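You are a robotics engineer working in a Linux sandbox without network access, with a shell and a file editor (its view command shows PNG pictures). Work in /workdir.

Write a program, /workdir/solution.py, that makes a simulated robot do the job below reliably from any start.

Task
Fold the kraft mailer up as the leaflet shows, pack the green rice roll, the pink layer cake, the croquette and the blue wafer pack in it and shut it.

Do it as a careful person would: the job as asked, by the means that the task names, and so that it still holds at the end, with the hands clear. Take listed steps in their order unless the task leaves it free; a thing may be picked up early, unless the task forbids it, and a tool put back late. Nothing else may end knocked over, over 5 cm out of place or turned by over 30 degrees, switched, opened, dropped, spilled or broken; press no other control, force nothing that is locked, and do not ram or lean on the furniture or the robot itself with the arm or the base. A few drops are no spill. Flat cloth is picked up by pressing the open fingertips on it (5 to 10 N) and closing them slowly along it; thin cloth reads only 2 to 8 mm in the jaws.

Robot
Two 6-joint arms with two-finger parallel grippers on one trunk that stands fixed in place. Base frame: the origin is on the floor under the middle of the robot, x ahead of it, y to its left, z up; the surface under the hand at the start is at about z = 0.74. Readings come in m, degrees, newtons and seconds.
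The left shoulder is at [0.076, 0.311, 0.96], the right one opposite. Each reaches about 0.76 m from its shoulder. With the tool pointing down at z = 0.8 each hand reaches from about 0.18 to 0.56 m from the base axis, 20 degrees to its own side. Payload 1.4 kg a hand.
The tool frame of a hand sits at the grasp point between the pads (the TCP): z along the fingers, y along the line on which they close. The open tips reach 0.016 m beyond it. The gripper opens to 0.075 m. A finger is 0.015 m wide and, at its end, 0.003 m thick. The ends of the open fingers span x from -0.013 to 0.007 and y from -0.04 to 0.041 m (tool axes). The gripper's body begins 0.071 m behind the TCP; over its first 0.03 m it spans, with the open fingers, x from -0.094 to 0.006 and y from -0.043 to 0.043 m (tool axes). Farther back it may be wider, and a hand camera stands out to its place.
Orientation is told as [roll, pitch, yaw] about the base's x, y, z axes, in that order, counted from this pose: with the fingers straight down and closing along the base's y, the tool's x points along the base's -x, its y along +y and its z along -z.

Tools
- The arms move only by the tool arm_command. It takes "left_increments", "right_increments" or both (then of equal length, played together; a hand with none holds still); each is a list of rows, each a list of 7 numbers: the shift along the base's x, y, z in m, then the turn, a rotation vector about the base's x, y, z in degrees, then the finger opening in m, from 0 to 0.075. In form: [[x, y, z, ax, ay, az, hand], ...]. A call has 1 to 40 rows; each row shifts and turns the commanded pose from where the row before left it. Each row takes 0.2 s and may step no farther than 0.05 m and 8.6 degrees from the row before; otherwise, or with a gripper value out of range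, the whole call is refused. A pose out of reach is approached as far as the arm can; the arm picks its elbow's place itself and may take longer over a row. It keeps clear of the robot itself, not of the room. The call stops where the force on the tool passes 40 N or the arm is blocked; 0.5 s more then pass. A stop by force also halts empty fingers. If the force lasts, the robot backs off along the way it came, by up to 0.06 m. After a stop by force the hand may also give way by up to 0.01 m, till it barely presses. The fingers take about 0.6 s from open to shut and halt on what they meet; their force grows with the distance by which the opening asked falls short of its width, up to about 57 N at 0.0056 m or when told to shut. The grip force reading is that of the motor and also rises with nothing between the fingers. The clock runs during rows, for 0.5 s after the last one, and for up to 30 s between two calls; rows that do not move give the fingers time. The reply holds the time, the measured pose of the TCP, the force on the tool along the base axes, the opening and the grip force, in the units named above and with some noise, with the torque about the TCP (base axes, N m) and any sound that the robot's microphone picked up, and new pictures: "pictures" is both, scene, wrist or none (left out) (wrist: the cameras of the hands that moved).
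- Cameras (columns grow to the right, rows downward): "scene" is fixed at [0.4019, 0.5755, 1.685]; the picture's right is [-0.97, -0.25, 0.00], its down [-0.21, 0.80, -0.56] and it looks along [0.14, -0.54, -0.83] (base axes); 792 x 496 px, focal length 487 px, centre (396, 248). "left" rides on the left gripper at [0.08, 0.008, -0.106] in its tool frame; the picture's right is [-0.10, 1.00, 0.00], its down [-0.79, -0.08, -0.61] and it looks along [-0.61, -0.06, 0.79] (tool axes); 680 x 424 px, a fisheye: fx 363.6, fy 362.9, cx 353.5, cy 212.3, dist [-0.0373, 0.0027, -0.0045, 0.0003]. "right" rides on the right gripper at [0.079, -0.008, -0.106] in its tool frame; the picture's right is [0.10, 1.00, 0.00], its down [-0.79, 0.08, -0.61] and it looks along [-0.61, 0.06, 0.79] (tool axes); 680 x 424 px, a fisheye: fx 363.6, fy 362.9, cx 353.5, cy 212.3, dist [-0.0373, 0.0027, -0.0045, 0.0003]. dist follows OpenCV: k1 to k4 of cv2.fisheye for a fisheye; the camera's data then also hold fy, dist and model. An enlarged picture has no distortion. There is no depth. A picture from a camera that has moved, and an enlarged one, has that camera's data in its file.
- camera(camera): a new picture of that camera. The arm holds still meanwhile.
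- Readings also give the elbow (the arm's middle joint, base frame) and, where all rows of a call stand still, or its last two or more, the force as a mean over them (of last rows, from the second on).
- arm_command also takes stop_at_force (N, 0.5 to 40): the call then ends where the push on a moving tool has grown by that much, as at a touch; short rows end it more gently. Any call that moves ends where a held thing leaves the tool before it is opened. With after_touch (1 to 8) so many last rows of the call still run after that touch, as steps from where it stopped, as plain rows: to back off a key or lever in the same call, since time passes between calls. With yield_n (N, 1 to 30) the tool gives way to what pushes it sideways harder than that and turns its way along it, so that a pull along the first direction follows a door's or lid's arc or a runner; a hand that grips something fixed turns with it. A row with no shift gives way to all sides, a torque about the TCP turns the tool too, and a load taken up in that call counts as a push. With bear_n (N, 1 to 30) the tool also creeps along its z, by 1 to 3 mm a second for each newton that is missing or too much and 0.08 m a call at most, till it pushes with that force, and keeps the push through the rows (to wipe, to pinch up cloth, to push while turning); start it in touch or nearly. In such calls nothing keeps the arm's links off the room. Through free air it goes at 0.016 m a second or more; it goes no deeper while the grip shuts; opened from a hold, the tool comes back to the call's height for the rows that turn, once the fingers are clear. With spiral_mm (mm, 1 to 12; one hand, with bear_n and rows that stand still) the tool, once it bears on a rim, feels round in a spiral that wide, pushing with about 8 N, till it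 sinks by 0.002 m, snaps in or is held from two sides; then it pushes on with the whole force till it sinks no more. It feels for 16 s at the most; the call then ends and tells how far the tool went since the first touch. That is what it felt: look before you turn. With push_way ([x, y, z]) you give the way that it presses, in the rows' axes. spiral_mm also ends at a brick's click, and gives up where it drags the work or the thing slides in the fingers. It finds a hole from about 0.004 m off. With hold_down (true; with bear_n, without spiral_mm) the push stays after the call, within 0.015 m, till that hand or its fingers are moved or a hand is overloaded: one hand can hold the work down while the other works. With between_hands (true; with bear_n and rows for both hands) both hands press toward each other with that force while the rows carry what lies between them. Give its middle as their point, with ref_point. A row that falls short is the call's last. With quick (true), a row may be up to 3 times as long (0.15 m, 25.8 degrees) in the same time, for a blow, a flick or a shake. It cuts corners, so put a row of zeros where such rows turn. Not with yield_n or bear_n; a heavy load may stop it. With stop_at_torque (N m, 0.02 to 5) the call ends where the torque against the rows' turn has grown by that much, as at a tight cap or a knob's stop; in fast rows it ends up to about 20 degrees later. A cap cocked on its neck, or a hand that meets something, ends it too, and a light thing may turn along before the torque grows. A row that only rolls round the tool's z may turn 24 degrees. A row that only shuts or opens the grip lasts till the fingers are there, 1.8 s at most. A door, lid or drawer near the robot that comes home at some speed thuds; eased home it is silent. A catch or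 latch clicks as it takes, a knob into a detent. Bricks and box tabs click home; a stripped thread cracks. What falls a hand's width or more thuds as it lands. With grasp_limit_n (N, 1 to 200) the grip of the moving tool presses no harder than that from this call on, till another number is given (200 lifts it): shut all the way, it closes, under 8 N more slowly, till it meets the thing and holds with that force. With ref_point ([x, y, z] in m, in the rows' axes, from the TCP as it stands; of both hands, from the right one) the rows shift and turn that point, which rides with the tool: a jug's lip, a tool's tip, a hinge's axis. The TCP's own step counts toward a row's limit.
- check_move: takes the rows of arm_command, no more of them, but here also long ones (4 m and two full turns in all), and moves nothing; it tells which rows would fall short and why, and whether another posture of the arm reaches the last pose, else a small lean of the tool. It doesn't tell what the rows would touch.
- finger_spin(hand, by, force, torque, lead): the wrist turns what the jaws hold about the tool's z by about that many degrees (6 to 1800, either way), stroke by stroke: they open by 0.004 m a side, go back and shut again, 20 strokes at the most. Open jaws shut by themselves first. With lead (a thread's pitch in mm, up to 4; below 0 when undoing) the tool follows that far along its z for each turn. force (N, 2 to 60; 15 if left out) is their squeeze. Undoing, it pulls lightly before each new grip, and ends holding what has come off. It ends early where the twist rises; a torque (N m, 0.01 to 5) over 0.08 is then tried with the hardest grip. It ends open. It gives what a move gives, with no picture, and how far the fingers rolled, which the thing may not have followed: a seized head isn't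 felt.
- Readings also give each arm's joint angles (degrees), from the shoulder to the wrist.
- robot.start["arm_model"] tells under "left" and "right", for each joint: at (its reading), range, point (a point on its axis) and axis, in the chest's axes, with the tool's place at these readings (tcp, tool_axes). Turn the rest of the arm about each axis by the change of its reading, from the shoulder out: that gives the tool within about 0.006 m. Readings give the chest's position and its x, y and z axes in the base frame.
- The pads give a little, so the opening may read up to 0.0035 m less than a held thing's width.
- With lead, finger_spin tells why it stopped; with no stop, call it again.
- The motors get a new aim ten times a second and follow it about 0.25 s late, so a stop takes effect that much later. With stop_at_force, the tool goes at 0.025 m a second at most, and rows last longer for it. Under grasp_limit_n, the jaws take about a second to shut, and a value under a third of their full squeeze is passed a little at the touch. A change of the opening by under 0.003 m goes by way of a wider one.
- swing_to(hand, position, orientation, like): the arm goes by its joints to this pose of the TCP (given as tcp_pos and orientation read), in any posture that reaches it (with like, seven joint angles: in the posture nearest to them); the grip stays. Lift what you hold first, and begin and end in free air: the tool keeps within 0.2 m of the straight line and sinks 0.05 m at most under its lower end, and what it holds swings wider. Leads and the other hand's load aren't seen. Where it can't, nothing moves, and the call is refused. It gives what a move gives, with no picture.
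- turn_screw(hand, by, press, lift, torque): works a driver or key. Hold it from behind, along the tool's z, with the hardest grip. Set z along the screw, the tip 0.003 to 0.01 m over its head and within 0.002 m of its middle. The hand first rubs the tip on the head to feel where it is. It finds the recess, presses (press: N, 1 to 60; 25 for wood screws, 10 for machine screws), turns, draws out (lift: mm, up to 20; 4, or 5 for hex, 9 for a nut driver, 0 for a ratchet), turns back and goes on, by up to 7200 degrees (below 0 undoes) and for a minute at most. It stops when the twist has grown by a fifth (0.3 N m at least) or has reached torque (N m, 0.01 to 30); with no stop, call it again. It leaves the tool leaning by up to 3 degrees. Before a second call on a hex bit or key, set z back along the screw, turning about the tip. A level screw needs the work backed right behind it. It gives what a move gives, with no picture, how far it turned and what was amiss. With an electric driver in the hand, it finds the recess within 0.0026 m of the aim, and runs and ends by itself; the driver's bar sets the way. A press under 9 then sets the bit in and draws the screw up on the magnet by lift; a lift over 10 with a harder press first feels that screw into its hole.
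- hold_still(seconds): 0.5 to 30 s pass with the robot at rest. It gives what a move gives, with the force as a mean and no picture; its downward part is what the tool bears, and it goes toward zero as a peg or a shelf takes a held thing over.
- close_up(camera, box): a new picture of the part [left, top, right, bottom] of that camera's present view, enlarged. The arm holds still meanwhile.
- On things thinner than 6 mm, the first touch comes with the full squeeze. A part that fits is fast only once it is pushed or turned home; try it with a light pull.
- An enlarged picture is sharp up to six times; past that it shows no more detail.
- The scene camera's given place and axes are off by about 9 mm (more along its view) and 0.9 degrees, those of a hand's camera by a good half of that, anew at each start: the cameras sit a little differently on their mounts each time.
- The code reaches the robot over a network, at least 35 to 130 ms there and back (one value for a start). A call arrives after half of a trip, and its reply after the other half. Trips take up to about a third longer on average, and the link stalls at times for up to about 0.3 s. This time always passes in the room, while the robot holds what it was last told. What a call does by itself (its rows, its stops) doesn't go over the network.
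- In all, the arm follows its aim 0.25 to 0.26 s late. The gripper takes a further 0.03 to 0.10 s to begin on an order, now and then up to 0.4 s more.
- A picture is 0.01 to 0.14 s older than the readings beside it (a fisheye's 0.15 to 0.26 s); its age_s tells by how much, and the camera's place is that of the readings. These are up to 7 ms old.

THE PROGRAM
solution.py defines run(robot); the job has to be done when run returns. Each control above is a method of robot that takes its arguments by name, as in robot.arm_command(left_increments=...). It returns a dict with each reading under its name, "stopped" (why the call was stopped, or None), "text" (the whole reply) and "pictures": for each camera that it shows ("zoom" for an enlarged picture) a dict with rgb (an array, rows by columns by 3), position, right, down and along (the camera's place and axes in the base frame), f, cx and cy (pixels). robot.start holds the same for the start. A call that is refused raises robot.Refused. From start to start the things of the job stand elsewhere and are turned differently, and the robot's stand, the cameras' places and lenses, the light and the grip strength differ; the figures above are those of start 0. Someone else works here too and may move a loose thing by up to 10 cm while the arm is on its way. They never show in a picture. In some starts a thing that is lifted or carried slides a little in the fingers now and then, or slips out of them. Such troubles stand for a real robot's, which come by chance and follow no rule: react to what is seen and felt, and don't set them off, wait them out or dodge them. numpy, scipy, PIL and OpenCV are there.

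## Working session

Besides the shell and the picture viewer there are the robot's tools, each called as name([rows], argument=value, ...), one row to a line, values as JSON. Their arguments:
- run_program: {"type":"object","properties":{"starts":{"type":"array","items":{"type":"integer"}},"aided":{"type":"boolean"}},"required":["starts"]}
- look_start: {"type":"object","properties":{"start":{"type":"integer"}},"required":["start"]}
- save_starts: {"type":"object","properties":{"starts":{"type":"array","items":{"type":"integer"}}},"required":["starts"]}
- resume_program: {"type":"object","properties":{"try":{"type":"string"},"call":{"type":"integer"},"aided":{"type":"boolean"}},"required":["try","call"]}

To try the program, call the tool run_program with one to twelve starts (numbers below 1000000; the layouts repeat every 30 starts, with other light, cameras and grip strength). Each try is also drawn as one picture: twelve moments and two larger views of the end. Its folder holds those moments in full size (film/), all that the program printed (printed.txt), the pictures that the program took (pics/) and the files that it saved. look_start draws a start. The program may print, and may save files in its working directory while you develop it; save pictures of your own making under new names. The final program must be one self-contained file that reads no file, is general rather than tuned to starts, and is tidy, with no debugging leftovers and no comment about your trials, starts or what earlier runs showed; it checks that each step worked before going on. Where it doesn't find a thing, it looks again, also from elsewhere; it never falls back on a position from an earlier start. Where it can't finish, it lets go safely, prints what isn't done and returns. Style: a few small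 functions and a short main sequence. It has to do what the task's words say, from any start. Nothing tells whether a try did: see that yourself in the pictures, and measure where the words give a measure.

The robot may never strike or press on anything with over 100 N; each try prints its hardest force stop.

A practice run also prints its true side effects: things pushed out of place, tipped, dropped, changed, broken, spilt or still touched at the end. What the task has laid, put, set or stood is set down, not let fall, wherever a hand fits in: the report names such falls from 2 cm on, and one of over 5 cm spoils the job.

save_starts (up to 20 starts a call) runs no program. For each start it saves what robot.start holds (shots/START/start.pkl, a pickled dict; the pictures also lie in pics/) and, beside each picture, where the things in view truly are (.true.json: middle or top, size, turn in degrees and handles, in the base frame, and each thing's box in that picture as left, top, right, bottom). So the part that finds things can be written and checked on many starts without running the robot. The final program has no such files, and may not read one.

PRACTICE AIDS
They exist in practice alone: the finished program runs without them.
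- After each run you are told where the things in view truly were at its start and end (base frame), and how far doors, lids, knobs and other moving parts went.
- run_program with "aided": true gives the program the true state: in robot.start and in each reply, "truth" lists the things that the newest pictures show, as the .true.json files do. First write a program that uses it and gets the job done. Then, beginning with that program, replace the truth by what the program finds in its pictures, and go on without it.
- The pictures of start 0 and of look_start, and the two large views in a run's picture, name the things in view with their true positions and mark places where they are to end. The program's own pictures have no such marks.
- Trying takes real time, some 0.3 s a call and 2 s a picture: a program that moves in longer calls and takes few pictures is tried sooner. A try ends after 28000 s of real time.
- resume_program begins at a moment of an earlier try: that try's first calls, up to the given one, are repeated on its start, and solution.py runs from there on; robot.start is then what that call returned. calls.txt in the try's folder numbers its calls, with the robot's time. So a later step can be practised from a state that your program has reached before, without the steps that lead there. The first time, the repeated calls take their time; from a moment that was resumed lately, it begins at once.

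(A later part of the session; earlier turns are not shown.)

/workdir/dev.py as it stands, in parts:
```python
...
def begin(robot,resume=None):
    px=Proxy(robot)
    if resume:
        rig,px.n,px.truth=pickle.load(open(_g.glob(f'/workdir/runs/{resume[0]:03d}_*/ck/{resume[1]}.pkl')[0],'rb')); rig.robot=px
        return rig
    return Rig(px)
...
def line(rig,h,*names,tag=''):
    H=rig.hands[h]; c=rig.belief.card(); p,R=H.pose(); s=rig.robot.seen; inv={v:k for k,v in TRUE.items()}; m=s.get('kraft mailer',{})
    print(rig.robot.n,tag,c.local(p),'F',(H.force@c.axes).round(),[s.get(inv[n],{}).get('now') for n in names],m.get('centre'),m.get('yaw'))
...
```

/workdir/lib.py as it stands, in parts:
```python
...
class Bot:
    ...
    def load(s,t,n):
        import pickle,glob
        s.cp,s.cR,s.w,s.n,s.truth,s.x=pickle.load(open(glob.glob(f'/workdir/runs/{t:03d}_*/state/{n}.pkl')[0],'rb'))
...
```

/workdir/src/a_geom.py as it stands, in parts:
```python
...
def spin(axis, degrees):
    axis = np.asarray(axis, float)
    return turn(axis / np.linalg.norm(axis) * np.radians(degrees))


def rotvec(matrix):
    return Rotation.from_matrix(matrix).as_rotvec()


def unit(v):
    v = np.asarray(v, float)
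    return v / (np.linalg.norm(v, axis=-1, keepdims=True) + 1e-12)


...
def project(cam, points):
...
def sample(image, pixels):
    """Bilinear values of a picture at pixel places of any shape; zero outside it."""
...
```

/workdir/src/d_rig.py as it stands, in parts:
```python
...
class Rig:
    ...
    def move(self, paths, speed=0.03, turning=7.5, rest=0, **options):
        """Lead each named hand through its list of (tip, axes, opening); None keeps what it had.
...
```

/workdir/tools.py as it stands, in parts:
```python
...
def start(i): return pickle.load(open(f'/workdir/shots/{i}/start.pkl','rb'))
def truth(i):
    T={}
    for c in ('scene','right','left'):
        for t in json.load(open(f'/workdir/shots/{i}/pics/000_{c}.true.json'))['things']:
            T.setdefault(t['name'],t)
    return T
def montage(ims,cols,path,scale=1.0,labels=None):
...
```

```bash
cd /workdir; cat src/c_belief.py src/d_rig.py
```

```text
# ---------------------------------------------------------------- seeing

def warmth(rgb):
    """How much redder than blue each pixel is, and how bright."""
    image = cv2.GaussianBlur(rgb.astype(np.float32), (0, 0), 0.8)
    return (image[..., 0] - image[..., 2]) / (image[..., 0] + image[..., 2] + 40), image.mean(2)


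def finger_apex(picture, guess, zoom=4, half=48):
    """The pixel at the very end of the dark finger near the guessed pixel, or None."""
    x0, y0 = int(guess[0] - half), int(guess[1] - half)
    grey = picture['rgb'][y0:y0 + 2 * half + 20, x0:x0 + 2 * half].astype(np.float32).max(2)
    grey = cv2.resize(cv2.GaussianBlur(grey, (0, 0), 0.6), None, fx=zoom, fy=zoom, interpolation=cv2.INTER_CUBIC)
    level = 0.6 * np.percentile(grey, 3) + 0.4 * np.percentile(grey, 70)
    for _ in range(2):
        dark = cv2.morphologyEx((grey < level).astype(np.uint8), cv2.MORPH_OPEN, np.ones((2 * zoom, 2 * zoom)))
        n, labels, stats, _ = cv2.connectedComponentsWithStats(dark)
        blobs = [k for k in range(1, n) if 6 * zoom < stats[k, 1] < len(grey) - 12 * zoom
                 and stats[k, 1] + stats[k, 3] == len(grey)]
        if not blobs:
            return None
        ys, xs = np.nonzero(labels == max(blobs, key=lambda k: stats[k, 4]))
        top = ys.min()
        x = xs[ys < top + 3 * zoom].mean()
        beyond = grey[top - 6 * zoom:top - 3 * zoom, max(0, int(x) - 4 * zoom):int(x) + 4 * zoom]
        level = 0.5 * (grey[top + 6 * zoom, int(x)] + np.median(beyond))
    return np.array([x0 + (x + 0.5) / zoom, y0 + top / zoom])


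class Belief:
    """One Kalman filter for the errors of both arms and all cameras, and for the mailer's place and creases.

    Each joint has a fixed error, one that drifts as it turns, and play that trails its last motion.
    A posture is an array of two rows: the joints' readings, and the side (-1 to 1) their play is on.
    """
    FIXED = {'left': slice(0, 6), 'right': slice(24, 30)}
    DRIFT = {'left': slice(6, 12), 'right': slice(30, 36)}
    PLAY = {'left': slice(12, 18), 'right': slice(36, 42)}
    MOUNT = {'left': slice(18, 24), 'right': slice(42, 48), 'scene': slice(48, 54)}
    CARD = slice(54, 57 + len(CREASES))
    DRIFT_SD = np.radians([0.5, 0.4, 0.4, 0.5, 0.5, 0.5])

    def __init__(self, chains):
        self.chains = chains
        self.x = np.zeros(self.CARD.stop)
        sd = np.full(len(self.x), 1e-3)
        for hand in HANDS:
            sd[self.FIXED[hand]] = np.radians([1.0, 1.5, 1.5, 2.0, 2.0, 2.0])
            sd[self.DRIFT[hand]] = self.DRIFT_SD
            self.x[self.PLAY[hand]], sd[self.PLAY[hand]] = np.radians(0.2), np.radians(0.15)
            sd[self.MOUNT[hand]] = [0.005] * 3 + [0.009] * 3
        sd[self.MOUNT['scene']] = [0.01] * 3 + [0.014] * 3
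        self.P = np.diag(sd ** 2)
        self.seen_from = {}

    def card(self, x=None):
        return Card((self.x if x is None else x)[self.CARD])

    def index(self, crease):
        return self.CARD.start + 3 + CREASES.index(crease)

    def loosen(self, mm, degrees):
        """The mailer may have been shifted and turned by about so much."""
        k = np.arange(3) + self.CARD.start
        self.P[k, k] += np.array([mm / 1000, mm / 1000, np.radians(degrees)]) ** 2

    def expect(self, crease, degrees, give):
        k = self.index(crease)
        self.x[k], self.P[k], self.P[:, k] = np.radians(degrees), 0.0, 0.0
        self.P[k, k] = np.radians(give) ** 2

    def doubt(self, crease):
        return np.degrees(np.sqrt(self.P[self.index(crease), self.index(crease)]))

    def kept(self, hand, q):
        """How much of each joint's changing error still holds at q."""
        moved = np.abs(q - self.seen_from.get(hand, q))
        return np.exp(-0.5 * (moved / 0.9) ** 2 - moved / 6.0)

    def advance(self, hand, q):
        keep, k = 0.995 * self.kept(hand, q), self.DRIFT[hand]
        self.x[k] *= keep
        self.P[k] *= keep[:, None]
        self.P[:, k] *= keep
        self.P[k, k] += np.diag(self.DRIFT_SD ** 2 * (1 - keep ** 2))
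        self.seen_from[hand] = q

    def joint_error(self, hand, posture, x=None):
        x = self.x if x is None else x
        return x[self.FIXED[hand]] + self.kept(hand, posture[0]) * x[self.DRIFT[hand]] - posture[1] * x[self.PLAY[hand]]

    def correction(self, hand, posture, x=None):
        """The rigid motion that takes the hand from where it is read to where it truly is."""
        p0, R0, _, _ = self.chains[hand].forward(posture[0])
        p1, R1, _, _ = self.chains[hand].forward(posture[0] + self.joint_error(hand, posture, x))
        R = R1 @ R0.T
        return R, p1 - R @ p0

    def camera(self, picture, x=None):
        """The picture with its camera's true pose, and how that pose changes with the state."""
        x = self.x if x is None else x
        name, posture = picture['camera'], picture.get('posture')
        axes = np.array([picture['right'], picture['down'], picture['along']]).T
        mount = x[self.MOUNT[name]]
        position, axes = picture['position'] + axes @ mount[:3], axes @ turn(mount[3:])
        J = np.zeros((6, len(x)))
        if name in HANDS:
            R, t = self.correction(name, posture, x)
            position, axes = R @ position + t, R @ axes
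            J[:, self.FIXED[name]] = J[:, self.DRIFT[name]] = self.chains[name].jacobian(posture[0], position)
            J[:, self.PLAY[name]] = -J[:, self.FIXED[name]] * posture[1]
        J[:, self.MOUNT[name]] = np.kron(np.eye(2), axes)
        return dict(picture, position=position, right=axes[:, 0], down=axes[:, 1], along=axes[:, 2]), J

    def calibrate_mount(self, picture, tcp, tool, opening):
        """Find the hand camera's place on the gripper from both fingertips in its picture."""
        k = self.MOUNT[picture['camera']]
        tips = tcp + np.array([[0.0055, s * (opening / 2 + 0.0016), 0.0155] for s in (-1, 1)]) @ tool.T
        axes = np.array([picture['right'], picture['down'], picture['along']]).T

        def pixels(mount):
            right, down, along = (axes @ turn(mount[3:])).T
            return project(dict(picture, position=picture['position'] + axes @ mount[:3],
                                right=right, down=down, along=along), tips).ravel()

        found = [finger_apex(picture, guess) for guess in pixels(self.x[k]).reshape(2, 2)]
        if found[0] is None or found[1] is None:
            return False
        x, J = self.x, np.zeros((4, len(self.x)))
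        for _ in range(3):
            J[:, k] = np.array([pixels(x[k] + d) - pixels(x[k]) for d in 1e-5 * np.eye(6)]).T / 1e-5
            surprise = np.ravel(found) - pixels(x[k]) + J @ (x - self.x)
            S = J @ self.P @ J.T + 0.4 ** 2 * np.eye(4)
            gain = self.P @ J.T @ np.linalg.inv(S)
            x = self.x + gain @ surprise
        if surprise @ np.linalg.solve(S, surprise) > 25:
            return False
        self.x, self.P = x, self.P - gain @ J @ self.P
        return True

    def outline(self, picture, x):
        """The mailer's outline in a picture: pixels, outward normals, and their rates of change with the state."""
        cam, Jcam = self.camera(picture, x)
        card = self.card(x)
        points, out, faces = card.rim()
        sight = unit(points - cam['position'])
        away = unit(np.cross(sight, np.cross(out, faces)))
        away *= np.sign(np.sum(away * out, 1))[:, None]
        points = points + HALF_CARD * faces * np.sign(np.sum(away * faces, 1))[:, None]
        pixels = project(cam, points)
        height, width = picture['rgb'].shape[:2]
        keep = (np.abs(pixels - [width / 2, height / 2]) < [width / 2 - 3, height / 2 - 3]).all(1)
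        keep &= sight @ cam['along'] > 0.3
        for gap in (0.001, 0.003):
            keep &= card.hit(cam['position'], unit(points + gap * away - cam['position']))[0] < 0
        points, pixels, away, panels = points[keep], pixels[keep], away[keep], RIM_PANEL[keep]
        rate = np.stack([project(cam, points + d) - pixels for d in 1e-5 * np.eye(3)], -1) / 1e-5
        along = unit(np.einsum('nij,nj->ni', rate, np.cross(out, faces)[keep]))
        normal = along[:, ::-1] * [1, -1]
        normal *= np.sign(np.einsum('ni,nij,nj->n', normal, rate, away))[:, None]
        G = np.einsum('ni,nij->nj', normal, rate)
        J = -np.hstack([G, np.cross(points - cam['position'], G)]) @ Jcam
        J[:, self.CARD] = np.einsum('nkj,nj->nk', card.motion(points, panels), G)
        return pixels, normal, J, panels

    def update(self, picture):
        """Fit the state to the card's edges in a picture. Returns how many edge points agreed."""
        if picture['camera'] in HANDS:
            self.advance(picture['camera'], picture['posture'][0])
        warm, light = warmth(picture['rgb'])
        x, spread = self.x, self.P
        information = np.linalg.inv(self.P)
        for tolerance in (6.0, 4.0, 2.5, 1.5, 1.0, 0.8):
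            pixels, normal, J, panels = self.outline(picture, x)
            if len(pixels) < 10:
                return 0
            reach = np.minimum(2.5 * np.sqrt(np.einsum('ni,ij,nj->n', J, spread, J)) + 2 * tolerance, 70)
            steps = np.arange(-int(reach.max()) - 5, int(reach.max()) + 5.5, 0.5)
            line = pixels[:, None] + steps[None, :, None] * normal[:, None]
            w, lit = sample(warm, line), sample(light, line) > 45
            edge = (w[:, 6:-10] - w[:, 10:-6]) * (lit[:, :-16] & lit[:, 16:] & (w[:, :-16] > 0.09) & (w[:, 16:] < 0.02))
            steps = steps[8:-8]
            edge *= np.abs(steps) <= reach[:, None]
            peak = (edge[:, 1:-1] >= edge[:, :-2]) & (edge[:, 1:-1] > edge[:, 2:]) & (edge[:, 1:-1] > 0.04)
            nearest = np.where(peak, np.abs(steps[1:-1]), np.inf).argmin(1) + 1
            ok = peak.any(1)
            if ok.sum() < 10:
                return 0
            offset, Jk = steps[nearest][ok], J[ok]
            step = np.zeros_like(x)
            for scale in np.geomspace(max(np.median(np.abs(offset)), tolerance), tolerance, 6):
                weight = 1 / (1 + ((offset - Jk @ step) / scale) ** 2) ** 2 / (1.5 * scale) ** 2
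                spread = np.linalg.inv(information + (Jk.T * weight) @ Jk)
                step = spread @ (Jk.T @ (weight * offset) - information @ (x - self.x))
            x = x + step
        self.x, self.P = x, (spread + spread.T) / 2
        self.trace = (pixels, pixels[ok] + offset[:, None] * normal[ok], np.abs(offset - Jk @ step) < 2)
        return int(np.sum(np.abs(offset - Jk @ step) < 2))


# ---------------------------------------------------------------- moving

class Hand:
    """One arm's readings and the pose that it was last told."""
    LAG = np.radians([0.18, 0.45, 0.42, 0.35, 0.22, 0.22])
    STIFFNESS = np.array([80.0, 80.0, 80.0, 40.0, 12.0, 15.0])
    push = np.zeros(3)

    def __init__(self, name, belief, reply):
        self.name, self.belief, self.chain = name, belief, belief.chains[name]
        self.sense = np.zeros(6)
        self.read(reply)
        self.told_opening = float(np.clip(self.opening, 0, 0.075))
        self.settle()

    def read(self, reply):
        self.q = np.radians(reply[self.name + '_joint angles'])[Chain.JOINTS]
        self.tcp = np.array(reply[self.name + '_tcp_pos'])
        self.tool = Rotation.from_euler('xyz', reply[self.name + '_orientation'], degrees=True).as_matrix() @ DOWN
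        self.force = np.array(reply[self.name + '_wrist_force'])
        self.opening = reply[self.name + '_gripper_width']

    def settle(self):
        """Take it that the arm has been told to stay where it is."""
        self.told, self.push = (self.tcp, self.tool), np.zeros(3)
        self.aim = self.pose()
        self.aim_q = self.q + self.belief.joint_error(self.name, self.posture())

    def posture(self):
        return np.array([self.q, self.sense])

    def pose(self):
        """Where the point between the fingertips truly is, and the tool's axes."""
        R, t = self.belief.correction(self.name, self.posture())
        return R @ (self.tcp + TIP * self.tool[:, 2]) + t, R @ self.tool

    def steer(self, tip, R, push):
        """The TCP pose to ask for so that the fingertips truly come to tip and push there with a force."""
        q, miss = self.chain.inverse(tip - TIP * R[:, 2], R, self.aim_q)
        self.sense = np.clip(self.sense + (q - self.aim_q) / np.radians(0.25), -1, 1)
        self.aim, self.aim_q, self.miss, self.push = (tip, R), q, miss, push
        lean = push @ self.chain.jacobian(q, tip)[:3] / self.STIFFNESS
        q = q - self.belief.joint_error(self.name, np.array([q, self.sense])) + self.sense * self.LAG + lean
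        return self.chain.forward(np.clip(q, *self.chain.limits.T))[:2]


class Rig:
    """The robot, moved by where its fingertips are truly to go."""

    def __init__(self, robot):
        self.robot = robot
        start = robot.start
        self.belief = Belief({h: Chain(start['arm_model'][h], np.array(start['chest position'])) for h in HANDS})
        self.hands = {h: Hand(h, self.belief, start) for h in HANDS}

    def take(self, reply):
        for hand in self.hands.values():
            hand.read(reply)
        self.reply = reply
        return reply

    def picture(self, camera):
        picture = dict(self.robot.camera(camera=camera)['pictures'][camera], camera=camera)
        if camera in HANDS:
            picture['posture'] = self.hands[camera].posture()
        return picture

    def move(self, paths, speed=0.03, turning=7.5, rest=0, **options):
        """Lead each named hand through its list of (tip, axes, opening); None keeps what it had.

        The lists are played together. speed and turning are the most for one row.
        """
        rows = {name: [] for name in paths}
        for k in range(max(len(path) for path in paths.values())):
            legs, count = {}, 1
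            for name, path in paths.items():
                hand = self.hands[name]
                tip, R, opening, push = (*path[min(k, len(path) - 1)], np.zeros(3))[:4]
                tip, R = hand.aim[0] if tip is None else tip, hand.aim[1] if R is None else R
                opening = hand.told_opening if opening is None else opening
                swing = rotvec(R @ hand.aim[1].T)
                shift = tip - TIP * R[:, 2] - hand.aim[0] + TIP * hand.aim[1][:, 2]
                count = max(count, np.linalg.norm(shift) / speed, np.degrees(np.linalg.norm(swing)) / turning,
                            np.linalg.norm(push - hand.push) / 5.0)
                legs[name] = (*hand.aim, hand.told_opening, hand.push, tip, swing, opening, push)
            count = int(np.ceil(count - 1e-6))
            for name, (tip0, R0, opening0, push0, tip, swing, opening, push) in legs.items():
                hand = self.hands[name]
                for s in np.arange(1, count + 1) / count:
                    p, R = hand.steer(tip0 + s * (tip - tip0), turn(s * swing) @ R0, push0 + s * (push - push0))
                    shift, angle = p - hand.told[0], np.degrees(rotvec(R @ hand.told[1].T))
                    cut = min(1.0, 0.049 / (np.linalg.norm(shift) + 1e-9), 8.5 / (np.linalg.norm(angle) + 1e-9))
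                    hand.told = (hand.told[0] + cut * shift, turn(np.radians(cut * angle)) @ hand.told[1])
                    hand.told_opening = float(np.clip(opening0 + s * (opening - opening0), 0, 0.075))
                    rows[name].append([*map(float, cut * shift), *map(float, cut * angle), hand.told_opening])
        for name in paths:
            rows[name] += [[0.0] * 6 + [self.hands[name].told_opening]] * rest
        for first in range(0, len(next(iter(rows.values()))), 40):
            chunk = {name + '_increments': rows[name][first:first + 40] for name in paths}
            reply = self.take(self.robot.arm_command(**chunk, pictures='none', **options))
            if reply['stopped'] or 'out of reach' in reply['text']:
                for name in paths:
                    self.hands[name].settle()
                return False
        return True
```

```bash
cd /workdir; cat dev.py tools.py mont.py solution.py
```

```text
"""loads the parts of the program into one namespace"""
import glob as _g
for _f in sorted(_g.glob('/workdir/src/*.py')):
    exec(compile(open(_f).read(),_f,'exec'),globals())
np.set_printoptions(precision=1,suppress=True,linewidth=220)
def tag(r,name,key=None):
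    p=dict(r['pictures'][key or name],camera=name)
    if name in HANDS: p['q']=np.radians(r[name+'_joint angles'])[Chain.JOINTS]
    return p
def toolR(o): return Rotation.from_euler('xyz',o,degrees=True).as_matrix()@DOWN
def overlay(bel,pic,trace=True):
    im=pic['rgb'].copy(); cam,_=bel.camera(pic); card=bel.card()
    P,_,_=card.rim(); d=P-cam['position']; L=np.linalg.norm(d,axis=1)
    vis=card.hit(cam['position'],d/L[:,None])[1]>L-0.003
    for a in project(cam,P[vis&(d@cam['along']>0.02)]): cv2.circle(im,(int(a[0]),int(a[1])),1,(255,0,0),-1)
    if trace and getattr(bel,'trace',None) is not None:
        for a,g in zip(*bel.trace[1:]): cv2.circle(im,(int(a[0]),int(a[1])),1,(0,255,0) if g else (255,255,0),-1)
    return im
import pickle,os,time
from PIL import Image
class Proxy:
    """counts calls, keeps replies and the truth, saves the state for resuming"""
    def __init__(s,robot): s.r=robot; s.start=robot.start; s.n=0; s.truth={}; s.seen={}; s.Refused=robot.Refused; s.rig=None; s.note(robot.start)
    def note(s,r):
        if r.get('pictures') and r.get('truth'):
            s.seen={t['name'].replace('kraft mailer ',''):t for t in r['truth']}; s.truth.update(s.seen)
    def __getattr__(s,k):
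        if k.startswith('__'): raise AttributeError(k)
        def f(**kw):
            r=getattr(s.r,k)(**kw); s.n+=1; s.note(r)
            os.makedirs('rec',exist_ok=True); pickle.dump(dict(r,call=k,kw=kw),open(f'rec/{s.n:04d}.pkl','wb'))
            odd=[l for l in r['text'].split('\n') if not l.startswith(('stops so far','clock','left_','right_','left joints','right joints','chest'))]
            if k not in('camera','close_up') and (odd or r['stopped']): print('  !',s.n,r['stopped'] or '',' | '.join(odd)[:330])
            return r
        return f
def checkpoint(rig,name=''):
    px=rig.robot; rig.robot=None; os.makedirs('ck',exist_ok=True)
    pickle.dump((rig,px.n,px.truth),open(f'ck/{px.n}.pkl','wb')); rig.robot=px
    if name: print('== ck',px.n,name,'t=%.0f'%rig.reply['clock'])
def begin(robot,resume=None):
    px=Proxy(robot)
    if resume:
        rig,px.n,px.truth=pickle.load(open(_g.glob(f'/workdir/runs/{resume[0]:03d}_*/ck/{resume[1]}.pkl')[0],'rb')); rig.robot=px
        return rig
    return Rig(px)
def short(n): return ''.join(w[0] for w in n.split())
TRUE={'front wall':'front','back wall':'back','lid':'lid','tuck flap':'tuck'}
for _s,_S in (('left','L'),('right','R')):
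    for _a,_b in (('front ear','front ear'),('back ear','back ear'),('outer wall','outer'),('wall top','top'),('inner wall','inner'),('lid wing','wing')): TRUE[f'{_s} {_a}']=f'{_b} {_S}'
def ang(rig):
    s=rig.robot.seen; m=s.get('kraft mailer',{})
    print('    T',m.get('centre'),m.get('yaw'),m.get('tilt'),{TRUE[n]:t['now'] for n,t in s.items() if 'now' in t and abs(t['now'])>0.5})
def adopt(rig,place=False):
    """copy the true crease angles (and place) into the belief"""
    b=rig.belief
    for n,t in rig.robot.seen.items():
        if 'now' in t: b.expect(TRUE[n],t['now'],0.3)
def hold(card,yaw,*tilts):
    """tool down with the camera towards azimuth yaw of the box frame, then tilted about box axes"""
    R=spin(UP,yaw-180)@DOWN
    for ax,d in tilts: R=spin({'u':[1,0,0],'v':[0,1,0],'z':UP}[ax],d)@R
    return card.axes@R
def say(rig,h,tag=''):
    H=rig.hands[h]; c=rig.belief.card(); p,R=H.pose()
    print(rig.robot.n,tag,h[0],'tip',c.local(p),'aim',c.local(H.aim[0]),'rot',np.degrees(rotvec(R@H.aim[1].T))@c.axes,'F',H.force@c.axes,'w %.1f'%(1000*H.opening),'MISS %.3f'%H.miss if getattr(H,'miss',0)>1e-3 else '')
def see(rig,cam,use=True):
    p=rig.picture(cam); rig.belief.trace=None
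    if use=='truth': adopt(rig)
    n=rig.belief.update(p) if use else 0
    os.makedirs('ov',exist_ok=True); Image.fromarray(overlay(rig.belief,p)).save(f'ov/{rig.robot.n:04d}_{cam}.png'); checkpoint(rig)
    return p
def quickstart(robot):
    rig=begin(robot); b=rig.belief; m=rig.robot.truth['kraft mailer']
    b.x[54:57]=[*m['centre'][:2],np.radians(m['yaw'])]; b.loosen(1,0.3)
    b.update(dict(robot.start['pictures']['scene'],camera='scene'))
    rig.move({h:[(np.array([0.36,s*0.16,0.9]),spin(UP,-s*35)@DOWN,0.075)] for h,s in (('left',1),('right',-1))},rest=1)
    for h in HANDS:
        p=rig.picture(h); H=rig.hands[h]
        print(h,b.calibrate_mount(p,H.tcp,H.tool,H.opening),b.update(p))
    return rig
def zoom(rig,h,side=0,half=30):
    H=rig.hands[h]; x=353.5+side*(H.opening/2+0.0016)/0.142*363+(-6 if h=='left' else 6); y=170
    return rig.robot.close_up(camera=h,box=[int(x-half*1.6),int(y-half),int(x+half*1.6),int(y+half)])
def retruth(rig,cam):
    """look, and put the card where the truth says (mm rounding only)"""
    see(rig,cam,False); adopt(rig); ang(rig)
def line(rig,h,*names,tag=''):
    H=rig.hands[h]; c=rig.belief.card(); p,R=H.pose(); s=rig.robot.seen; inv={v:k for k,v in TRUE.items()}; m=s.get('kraft mailer',{})
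    print(rig.robot.n,tag,c.local(p),'F',(H.force@c.axes).round(),[s.get(inv[n],{}).get('now') for n in names],m.get('centre'),m.get('yaw'))
def reach(rig,h,tip,R):
    H=rig.hands[h]; q,m=H.chain.inverse(tip-TIP*R[:,2],R,H.aim_q); _,_,P,_=H.chain.forward(q)
    return 'miss %.3f q %s wrist-dist %.3f'%(m,np.degrees(q).round(),np.linalg.norm(P[3]-P[1]))
import pickle, json, numpy as np, cv2
from PIL import Image
def start(i): return pickle.load(open(f'/workdir/shots/{i}/start.pkl','rb'))
def truth(i):
    T={}
    for c in ('scene','right','left'):
        for t in json.load(open(f'/workdir/shots/{i}/pics/000_{c}.true.json'))['things']:
            T.setdefault(t['name'],t)
    return T
def montage(ims,cols,path,scale=1.0,labels=None):
    ims=[cv2.resize(np.ascontiguousarray(i),None,fx=scale,fy=scale,interpolation=cv2.INTER_AREA if scale<1 else cv2.INTER_CUBIC) for i in ims]
    h=max(i.shape[0] for i in ims); w=max(i.shape[1] for i in ims)
    rows=(len(ims)+cols-1)//cols
    M=np.zeros((rows*h,cols*w,3),np.uint8)
    for k,i in enumerate(ims):
        r,c=divmod(k,cols); M[r*h:r*h+i.shape[0],c*w:c*w+i.shape[1]]=i
        if labels is not None: cv2.putText(M,str(labels[k]),(c*w+4,r*h+16),0,0.55,(255,255,0),2)
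    Image.fromarray(M).save(path)
import glob
def rundir(n): return sorted(glob.glob(f'/workdir/runs/{n:03d}_*'))[-1] if n else sorted(glob.glob('/workdir/runs/*'))[-1]
def recs(n): return [pickle.load(open(f,'rb')) for f in sorted(glob.glob(rundir(n)+'/rec/*.pkl'))]
#!/usr/bin/env python3
import sys,glob,os
from tools import *
# usage: mont.py run(or 'last') pattern cols scale [from to]
run=sys.argv[1]
if run=='last': run=sorted(glob.glob('/workdir/runs/*'))[-1]
elif not os.path.isdir(run): run=sorted(glob.glob(f'/workdir/runs/{int(run):03d}_*'))[-1]
fs=sorted(sum([glob.glob(f'{run}/pics/*{p}*.png') if not p.startswith('@') else glob.glob(f'{run}/{p[1:]}*.png') for p in sys.argv[2].split(',')],[]))
if len(sys.argv)>5: fs=fs[int(sys.argv[5]):int(sys.argv[6])]
print(run,[os.path.basename(f)[:-4] for f in fs])
montage([np.array(Image.open(f).convert('RGB')) for f in fs],int(sys.argv[3]),'/workdir/tmp/v.png',float(sys.argv[4]),[os.path.basename(f)[:-4] for f in fs])
import sys
sys.path.insert(0,'/workdir')
from dev import *
def run(robot):
    rig=begin(robot,(15,9)); B=rig.belief.card(); h='right'; H=rig.hands[h]
    rig.move({'left':[(B.at(-20,15,-36),None,None)]},speed=0.005)
    u=55
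    def pose(v,z,tilt,w):
        R=hold(B,0,('u',tilt),('v',10)); y=R[:,1]*np.sign(R[:,1]@B.axes[:,1])
        return B.at(u,v,z)+y*w/2-0.0055*R[:,0],R,w
    def attempt(tilt,w,over,top,pre=-6):
        P=lambda v,z:pose(v,z,tilt,w)
        off=B.local(P(0,0)[0])-[u,0,0]
        rig.move({h:[P(-132,12),P(-129,3),P(-127,pre),P(-119,pre),P(-119+over/2,pre*0.7),P(-119+over,pre*0.4)]}); p0=B.local(H.pose()[0])-off
        rig.move({h:[P(-119+over,top*(k+1)/6) for k in range(6)]}); p1=B.local(H.pose()[0])-off
        see(rig,h,False); s=rig.robot.seen; a=s['front wall']['now']
        print((tilt,w,over),p0,p1,a,s['kraft mailer']['centre'][:2],s['kraft mailer']['yaw'])
        return a>3
    rig.move({h:[pose(-132,35,20,0.03)]}); see(rig,h)
    for seq in ([(18,0,28,24),(20,0.03,20,24),(20,0.03,20,24),(30,0.03,20,24)],[(20,0.03,28,24)]*3,[(15,0,25,24)]*3):
        for a in seq:
            if attempt(*a): break
        rig.move({h:[pose(-140,20,18,0),pose(-110,20,18,0),pose(-110,-8,18,0),pose(-110,15,18,0)]}); print()
```

View /workdir/start0/pics/000_scene.png

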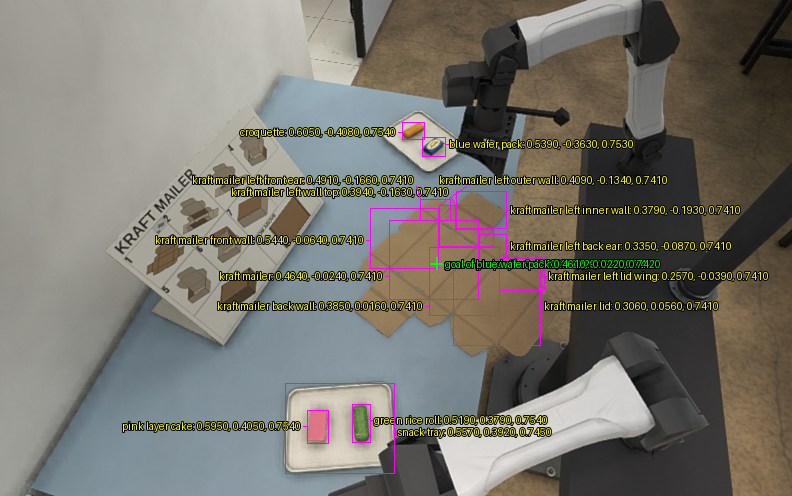

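```bash
cd /workdir; python3 -c "
from tools import *
ims=[start(i)['pictures']['scene']['rgb'] for i in range(30)]
montage(ims,5,'tmp/v.png',0.48,list(range(30)))
for i in range(30):
    T=truth(i); m=T['kraft mailer']; print(i,m['centre'],m['yaw'])
print(T.keys())
"; ls pics tmp | head -50
```

```text
0 [0.464, -0.024, 0.741] 63.0
1 [0.5, -0.096, 0.741] 49.0
2 [0.42, -0.076, 0.741] -103.0
3 [0.348, 0.072, 0.741] -65.0
4 [0.509, -0.027, 0.741] 101.0
5 [0.485, -0.148, 0.741] 88.0
6 [0.43, 0.037, 0.741] -122.0
7 [0.407, -0.066, 0.741] 32.0
8 [0.48, -0.253, 0.741] 55.0
9 [0.465, 0.037, 0.741] -144.0
10 [0.404, 0.022, 0.741] -132.0
11 [0.358, 0.036, 0.741] -78.0
12 [0.442, 0.103, 0.741] 48.0
13 [0.347, -0.047, 0.741] -139.0
14 [0.347, 0.019, 0.741] 47.0
15 [0.432, 0.083, 0.741] -72.0
16 [0.461, 0.118, 0.741] -96.0
17 [0.462, -0.105, 0.741] -123.0
18 [0.355, 0.057, 0.741] -51.0
19 [0.396, -0.081, 0.741] -86.0
20 [0.558, -0.081, 0.741] 134.0
21 [0.446, 0.03, 0.741] -120.0
22 [0.468, 0.099, 0.741] -78.0
23 [0.456, -0.045, 0.741] -70.0
24 [0.45, 0.015, 0.741] 172.0
25 [0.343, -0.188, 0.741] 104.0
26 [0.52, -0.1, 0.741] 28.0
27 [0.353, -0.127, 0.741] -105.0
28 [0.443, -0.024, 0.741] -30.0
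29 [0.375, -0.038, 0.741] -103.0
dict_keys(['kraft mailer', 'green rice roll', 'kraft mailer inside', 'pink layer cake', 'croquette', 'blue wafer pack', 'kraft mailer left front ear', 'kraft mailer left wall top', 'kraft mailer left outer wall', 'kraft mailer left inner wall', 'kraft mailer front wall', 'kraft mailer left back ear', 'kraft mailer back wall', 'snack tray', 'kraft mailer right front ear', 'kraft mailer right inner wall'])
pics:

tmp:
cal22.pkl
kq.py
lay.py
lay2.py
m0.png
m1.png
m2.png
r.py
rect.png
slip.py
v.png
```

View /workdir/tmp/v.png

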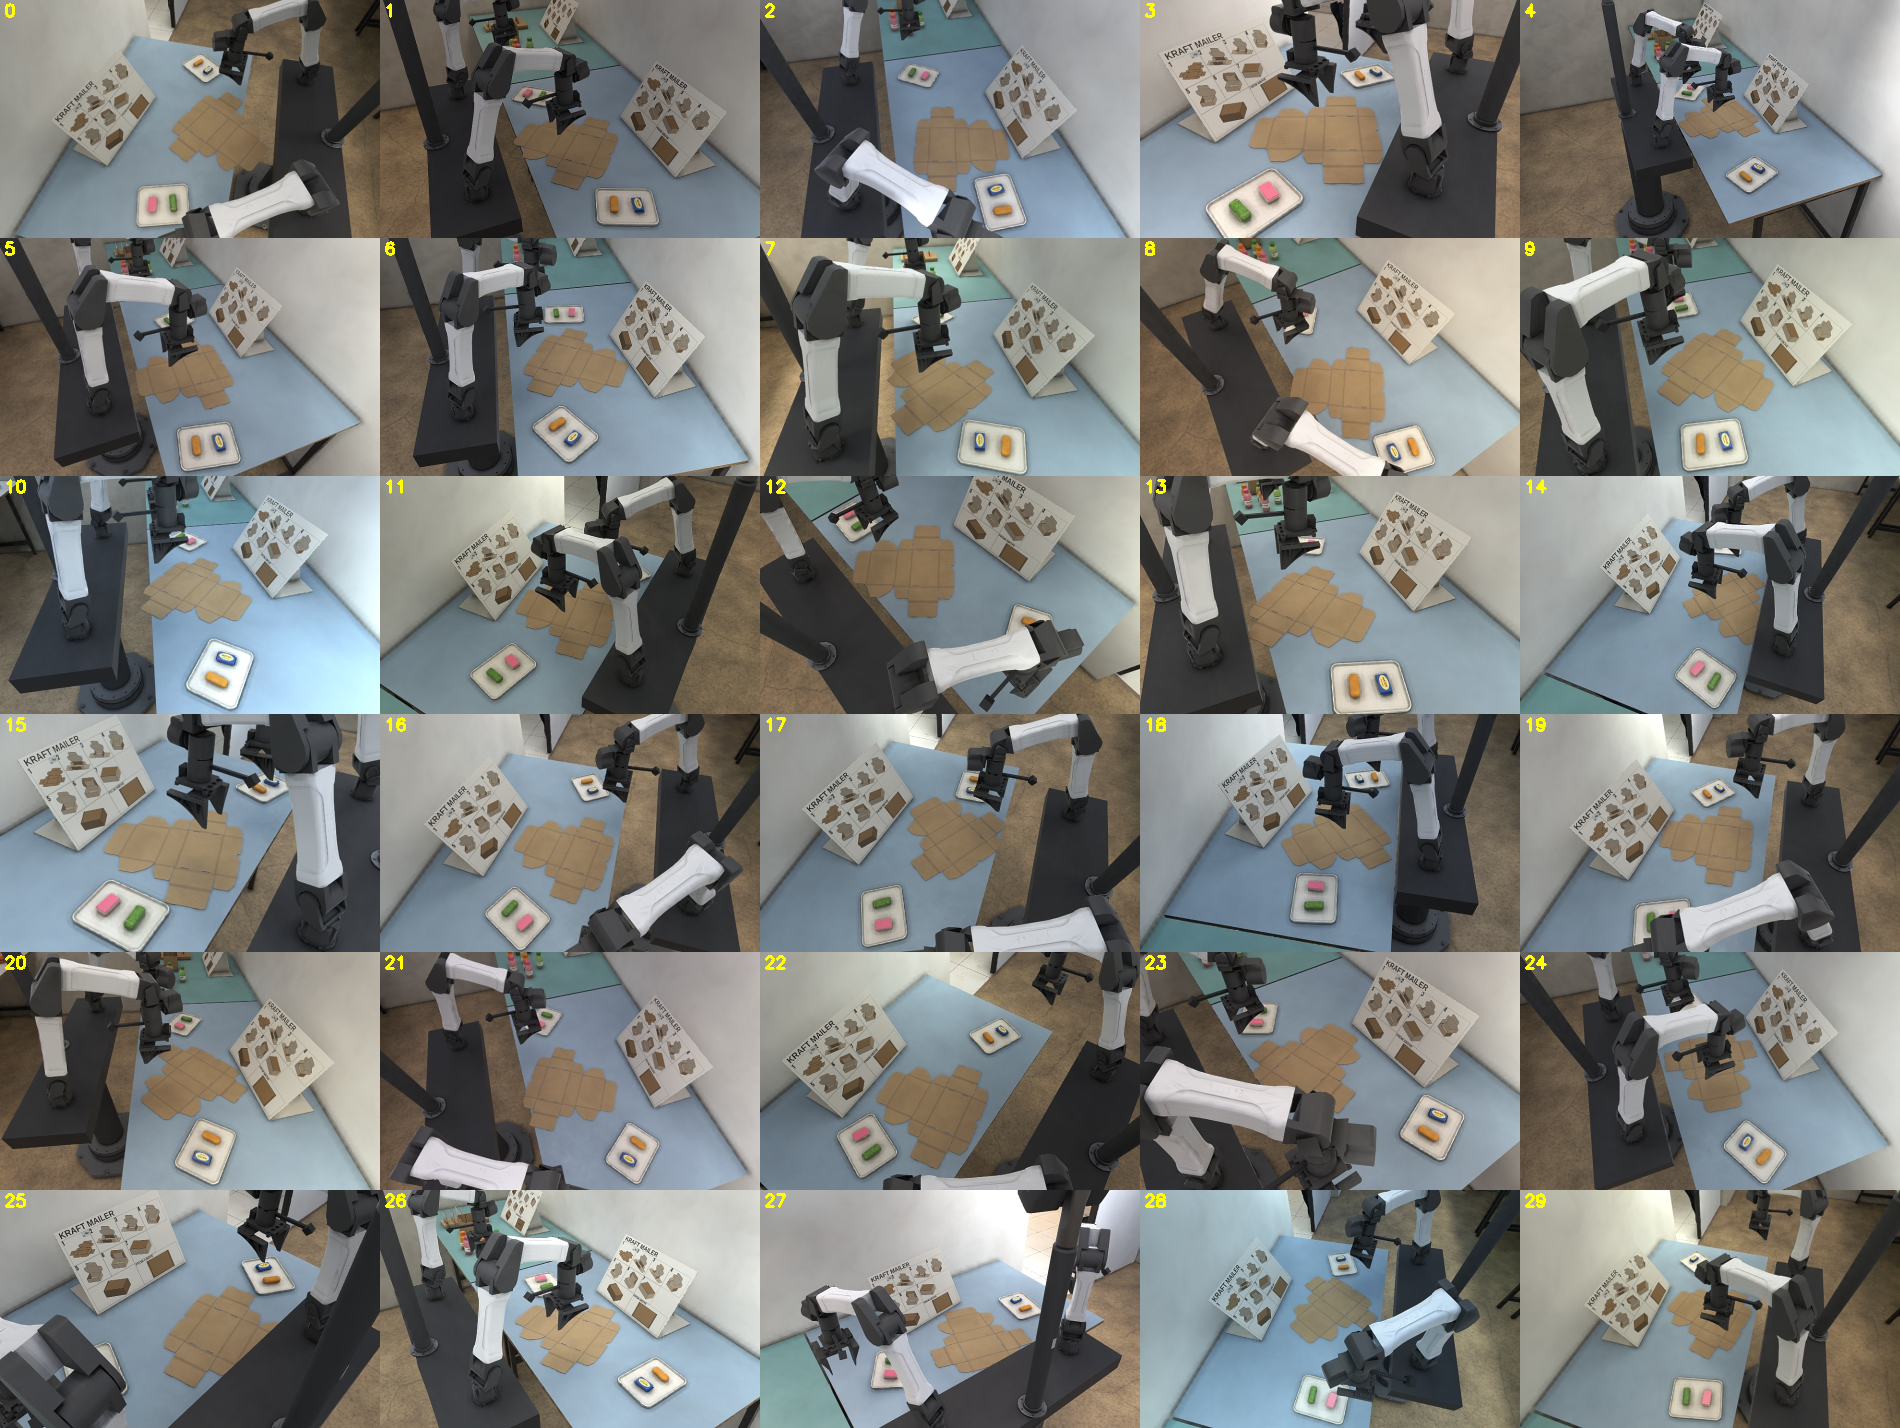

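```bash
cd /workdir; cat > solution.py <<'EOF'
import sys
sys.path.insert(0,'/workdir')
from dev import *
def run(robot):
    rig=begin(robot); cam=robot.start['pictures']['scene']; H=rig.hands['right']
    print(cam['position'])
    # reach near the beam
    for x in (0.12,0.14,0.16,0.18,0.20):
        out=[]
        for lean,side in ((0,0),(12,0),(20,0),(12,15),(20,15),(30,15)):
          for az in (-90,90):
            R=spin([1,0,0],side)@spin([0,1,0],-lean)@spin(UP,az-180)@DOWN
            y=R[:,1]*np.sign(R[0,1]); tip=np.array([x,-0.055,0.728])+y*0.0375; p=tip-TIP*R[:,2]
            if az==90: continue
            mid=p+[0.05,0,0.12]
            rows=[[*(mid-H.tcp),*np.degrees(rotvec(R@H.tool.T)),0.075],[*(p-mid),0,0,0,0.075]]
            t=robot.check_move(right_increments=[[float(a) for a in r] for r in rows])['text']
            out.append((lean,side,t[:150].replace('\n',' ')))
        print(x)
        for o in out: print('   ',o)
    tip=np.array([0.6,-0.05,0.98]); d=unit(tip-cam['position']); z=unit(np.array([1,0,0])-d[0]*d)
    for name,x,w in (('x',d,0.04),('x0',d,0.0),('y',np.cross(d,z)*-1,0.04)):
        if x[2]>0.3: x=-x
        R=np.array([x,np.cross(z,x),z]).T
        rig.move({'right':[(tip,R,w)]},rest=4)
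        c=project(cam,H.tcp-0.07*H.tool[:,2]); 
        r=rig.robot.close_up(camera='scene',box=[int(c[0]-110),int(c[1]-69),int(c[0]+110),int(c[1]+69)])
        pickle.dump((r['pictures']['zoom'],H.tcp,H.tool,H.opening),open(f'g_{name}.pkl','wb'))
        print(name,H.tool.T@d)
EOF
```

```text
(no output)
```

run_program(starts=[15], aided=true)

```text
start 15: the program ran to its end; ended at 14 s after 36 calls; force stops 0; side effects: none; picture: runs/027_start15/film.png
truly, at the start (base frame, m): kraft mailer middle [0.432, 0.083, 0.741], turned -72.0 degrees; green rice roll middle [0.443, 0.393, 0.754], turned -84.0 degrees; kraft mailer inside top [0.436, 0.085, 0.742], turned -72.0 degrees; pink layer cake middle [0.523, 0.396, 0.754], turned -93.0 degrees; croquette middle [0.41, -0.343, 0.754], turned 159.0 degrees; blue wafer pack middle [0.385, -0.419, 0.753], turned 168.0 degrees; kraft mailer left outer wall middle [0.394, 0.2, 0.741], turned to -0.0 degrees (shut 90.0, open 0.0); kraft mailer left front ear middle [0.313, 0.166, 0.741], turned to -0.0 degrees (shut 90.0, open 0.0); kraft mailer left wall top middle [0.384, 0.232, 0.741], turned to 0.0 degrees (shut 90.0, open 0.0); kraft mailer left inner wall middle [0.374, 0.263, 0.741], turned to 0.0 degrees (shut 90.0, open 0.0); kraft mailer right front ear middle [0.384, -0.053, 0.741], turned to -0.0 degrees (shut 90.0, open 0.0); kraft mailer front wall middle [0.348, 0.056, 0.741], turned to 0.0 degrees (shut 90.0, open 0.0); kraft mailer left back ear middle [0.48, 0.22, 0.741], turned to 0.0 degrees (shut 90.0, open 0.0); kraft mailer back wall middle [0.517, 0.111, 0.741], turned to -0.0 degrees (shut 90.0, open 0.0); kraft mailer right wall top middle [0.48, -0.065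, 0.741], turned to 0.0 degrees (shut 90.0, open 0.0); kraft mailer right inner wall middle [0.49, -0.096, 0.741], turned to 0.0 degrees (shut 90.0, open 0.0)
truly, at the end (base frame, m): kraft mailer middle [0.432, 0.083, 0.741], turned -72.0 degrees; green rice roll middle [0.443, 0.393, 0.754], turned -84.0 degrees; kraft mailer inside top [0.436, 0.085, 0.742], turned -72.0 degrees; pink layer cake middle [0.523, 0.396, 0.754], turned -93.0 degrees; croquette middle [0.41, -0.343, 0.754], turned 159.0 degrees; blue wafer pack middle [0.385, -0.419, 0.753], turned 168.0 degrees; kraft mailer left outer wall middle [0.394, 0.2, 0.741], turned to -0.0 degrees (shut 90.0, open 0.0); kraft mailer left front ear middle [0.313, 0.166, 0.741], turned to -0.0 degrees (shut 90.0, open 0.0); kraft mailer left wall top middle [0.384, 0.232, 0.741], turned to 0.0 degrees (shut 90.0, open 0.0); kraft mailer left inner wall middle [0.374, 0.263, 0.741], turned to 0.0 degrees (shut 90.0, open 0.0); kraft mailer right back ear middle [0.551, 0.001, 0.741], turned to 0.0 degrees (shut 90.0, open 0.0); kraft mailer front wall middle [0.348, 0.056, 0.741], turned to 0.0 degrees (shut 90.0, open 0.0); kraft mailer left back ear middle [0.48, 0.22, 0.741], turned to 0.0 degrees (shut 90.0, open 0.0); kraft mailer right lid wing middle [0.635, 0.037, 0.741], turned to 0.0 degrees (shut 90.0, open 0.0); kraft mailer right inner wall middle [0.49, -0.096, 0.741], turned to 0.0 degrees (shut 90.0, open 0.0); kraft mailer right wall top middle [0.48, -0.065, 0.741], turned to 0.0 degrees (shut 90.0, open 0.0)
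truly, parts that move: kraft mailer left outer wall turns from 90 (shut) to 0 (open) degrees: -0 at the start, -0 to -0 on the way, -0 at the end; kraft mailer left front ear turns from 90 (shut) to 0 (open) degrees: -0 at the start, -0 to -0 on the way, -0 at the end; kraft mailer left wall top turns from 90 (shut) to 0 (open) degrees: 0 at the start, 0 to 0 on the way, 0 at the end; kraft mailer left inner wall turns from 90 (shut) to 0 (open) degrees: 0 at the start, 0 to 0 on the way, 0 at the end; kraft mailer right front ear turns from 90 (shut) to 0 (open) degrees: -0 at the start, -0 to -0 on the way, -0 at the end; kraft mailer front wall turns from 90 (shut) to 0 (open) degrees: 0 at the start, 0 to 0 on the way, 0 at the end; kraft mailer left back ear turns from 90 (shut) to 0 (open) degrees: 0 at the start, 0 to 0 on the way, 0 at the end; kraft mailer back wall turns from 90 (shut) to 0 (open) degrees: -0 at the start, -0 to -0 on the way, -0 at the end
 body; short by 0.096 m and 0.0 degrees; no clear posture reaches the last po")
    (12, 15, "right hand would fall short: row 2 (row 2: the arm would meet the robot's body; short by 0.089 m and 0.0 degrees; no clear posture reaches the last po")
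    (20, 15, "right hand would fall short: row 2 (row 2: the arm would meet the robot's body; short by 0.099 m and 0.0 degrees; no clear posture reaches the last po")
    (30, 15, "right hand would fall short: row 2 (row 2: the arm would meet the robot's body; short by 0.108 m and 0.0 degrees; no clear posture reaches the last po")
0.18
    (0, 0, "right hand would fall short: row 2 (row 2: the arm would meet the robot's body; short by 0.025 m and 0.0 degrees; no clear posture reaches the last po")
    (12, 0, "right hand would fall short: row 2 (row 2: the arm would meet the robot's body; short by 0.065 m and 0.0 degrees; no clear posture reaches the last po")
    (20, 0, "right hand would fall short: row 2 (row 2: the arm would meet the robot's body; short by 0.08 m and 0.0 degrees; no clear posture reaches the last pos")
    (12, 15, "right hand would fall short: row 2 (row 2: the arm would meet the robot's body; short by 0.066 m and 0.0 degrees; no clear posture reaches the last po")
    (20, 15, "right hand would fall short: row 2 (row 2: the arm would meet the robot's body; short by 0.082 m and 0.0 degrees; no clear posture reaches the last po")
    (30, 15, "right hand would fall short: row 2 (row 2: the arm would meet the robot's body; short by 0.096 m and 0.0 degrees; no clear posture reaches the last po")
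0.2
    (0, 0, 'every row is in reach')
    (12, 0, "right hand would fall short: row 2 (row 2: the arm would meet the robot's body; short by 0.017 m and 0.0 degrees; no clear posture reaches the last po")
    (20, 0, "right hand would fall short: row 2 (row 2: the arm would meet the robot's body; short by 0.044 m and 0.0 degrees; no clear posture reaches the last po")
    (12, 15, "right hand would fall short: row 2 (row 2: the arm would meet the robot's body; short by 0.017 m and 0.0 degrees; no clear posture reaches the last po")
    (20, 15, "right hand would fall short: row 2 (row 2: the arm would meet the robot's body; short by 0.044 m and 0.0 degrees; no clear posture reaches the last po")
    (30, 15, "right hand would fall short: row 2 (row 2: the arm would meet the robot's body; short by 0.07 m and 0.0 degrees; no clear posture reaches the last pos")
x [1. 0. 0.]
x0 [1. 0. 0.]
y [-0. -1. -0.]
```

```bash
cd /workdir; grep -c . runs/027_start15/printed.txt; head -3 runs/027_start15/printed.txt | cut -c1-200; cat > tmp/grip.py <<'EOF'
import sys; sys.path.insert(0,'/workdir')
from dev import *
from tools import montage
ims=[]
for n in ('x','x0','y'):
    p,tcp,R,w=pickle.load(open(f'/workdir/runs/027_start15/g_{n}.pkl','rb'))
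    zs=np.arange(-0.22,0.04,0.00025); ys=np.arange(-0.11,0.11,0.00025)
    ax=R[:,1] if n!='y' else R[:,0]
    P=tcp+zs[:,None,None]*R[:,2]+ys[None,:,None]*ax
    im=sample(p['rgb'],project(p,P)); im=(255*(im/255.)**0.55).astype(np.uint8).copy()
    for k in range(0,im.shape[0],80): cv2.line(im,(0,k),(im.shape[1],k),(255,255,0),1); cv2.putText(im,str(round(zs[k]*1000)),(0,k-2),0,0.5,(255,0,0),1)
    for k in range(40,im.shape[1],80): cv2.line(im,(k,0),(k,im.shape[0]),(255,255,0),1); cv2.putText(im,str(round(ys[k]*1000)),(k,12),0,0.5,(255,0,0),1)
    ims.append(im); print(w)
montage(ims,3,'/workdir/tmp/v.png',0.75)
EOF
python3 tmp/grip.py
```

```text
39
[0.1 0.8 1.4]
0.12
    (0, 0, "right hand would fall short: row 2 (row 2: the arm would meet the robot's body; short by 0.128 m and 0.0 degrees; no clear posture reaches the last po")
0.0397
0.0004
0.0399
```

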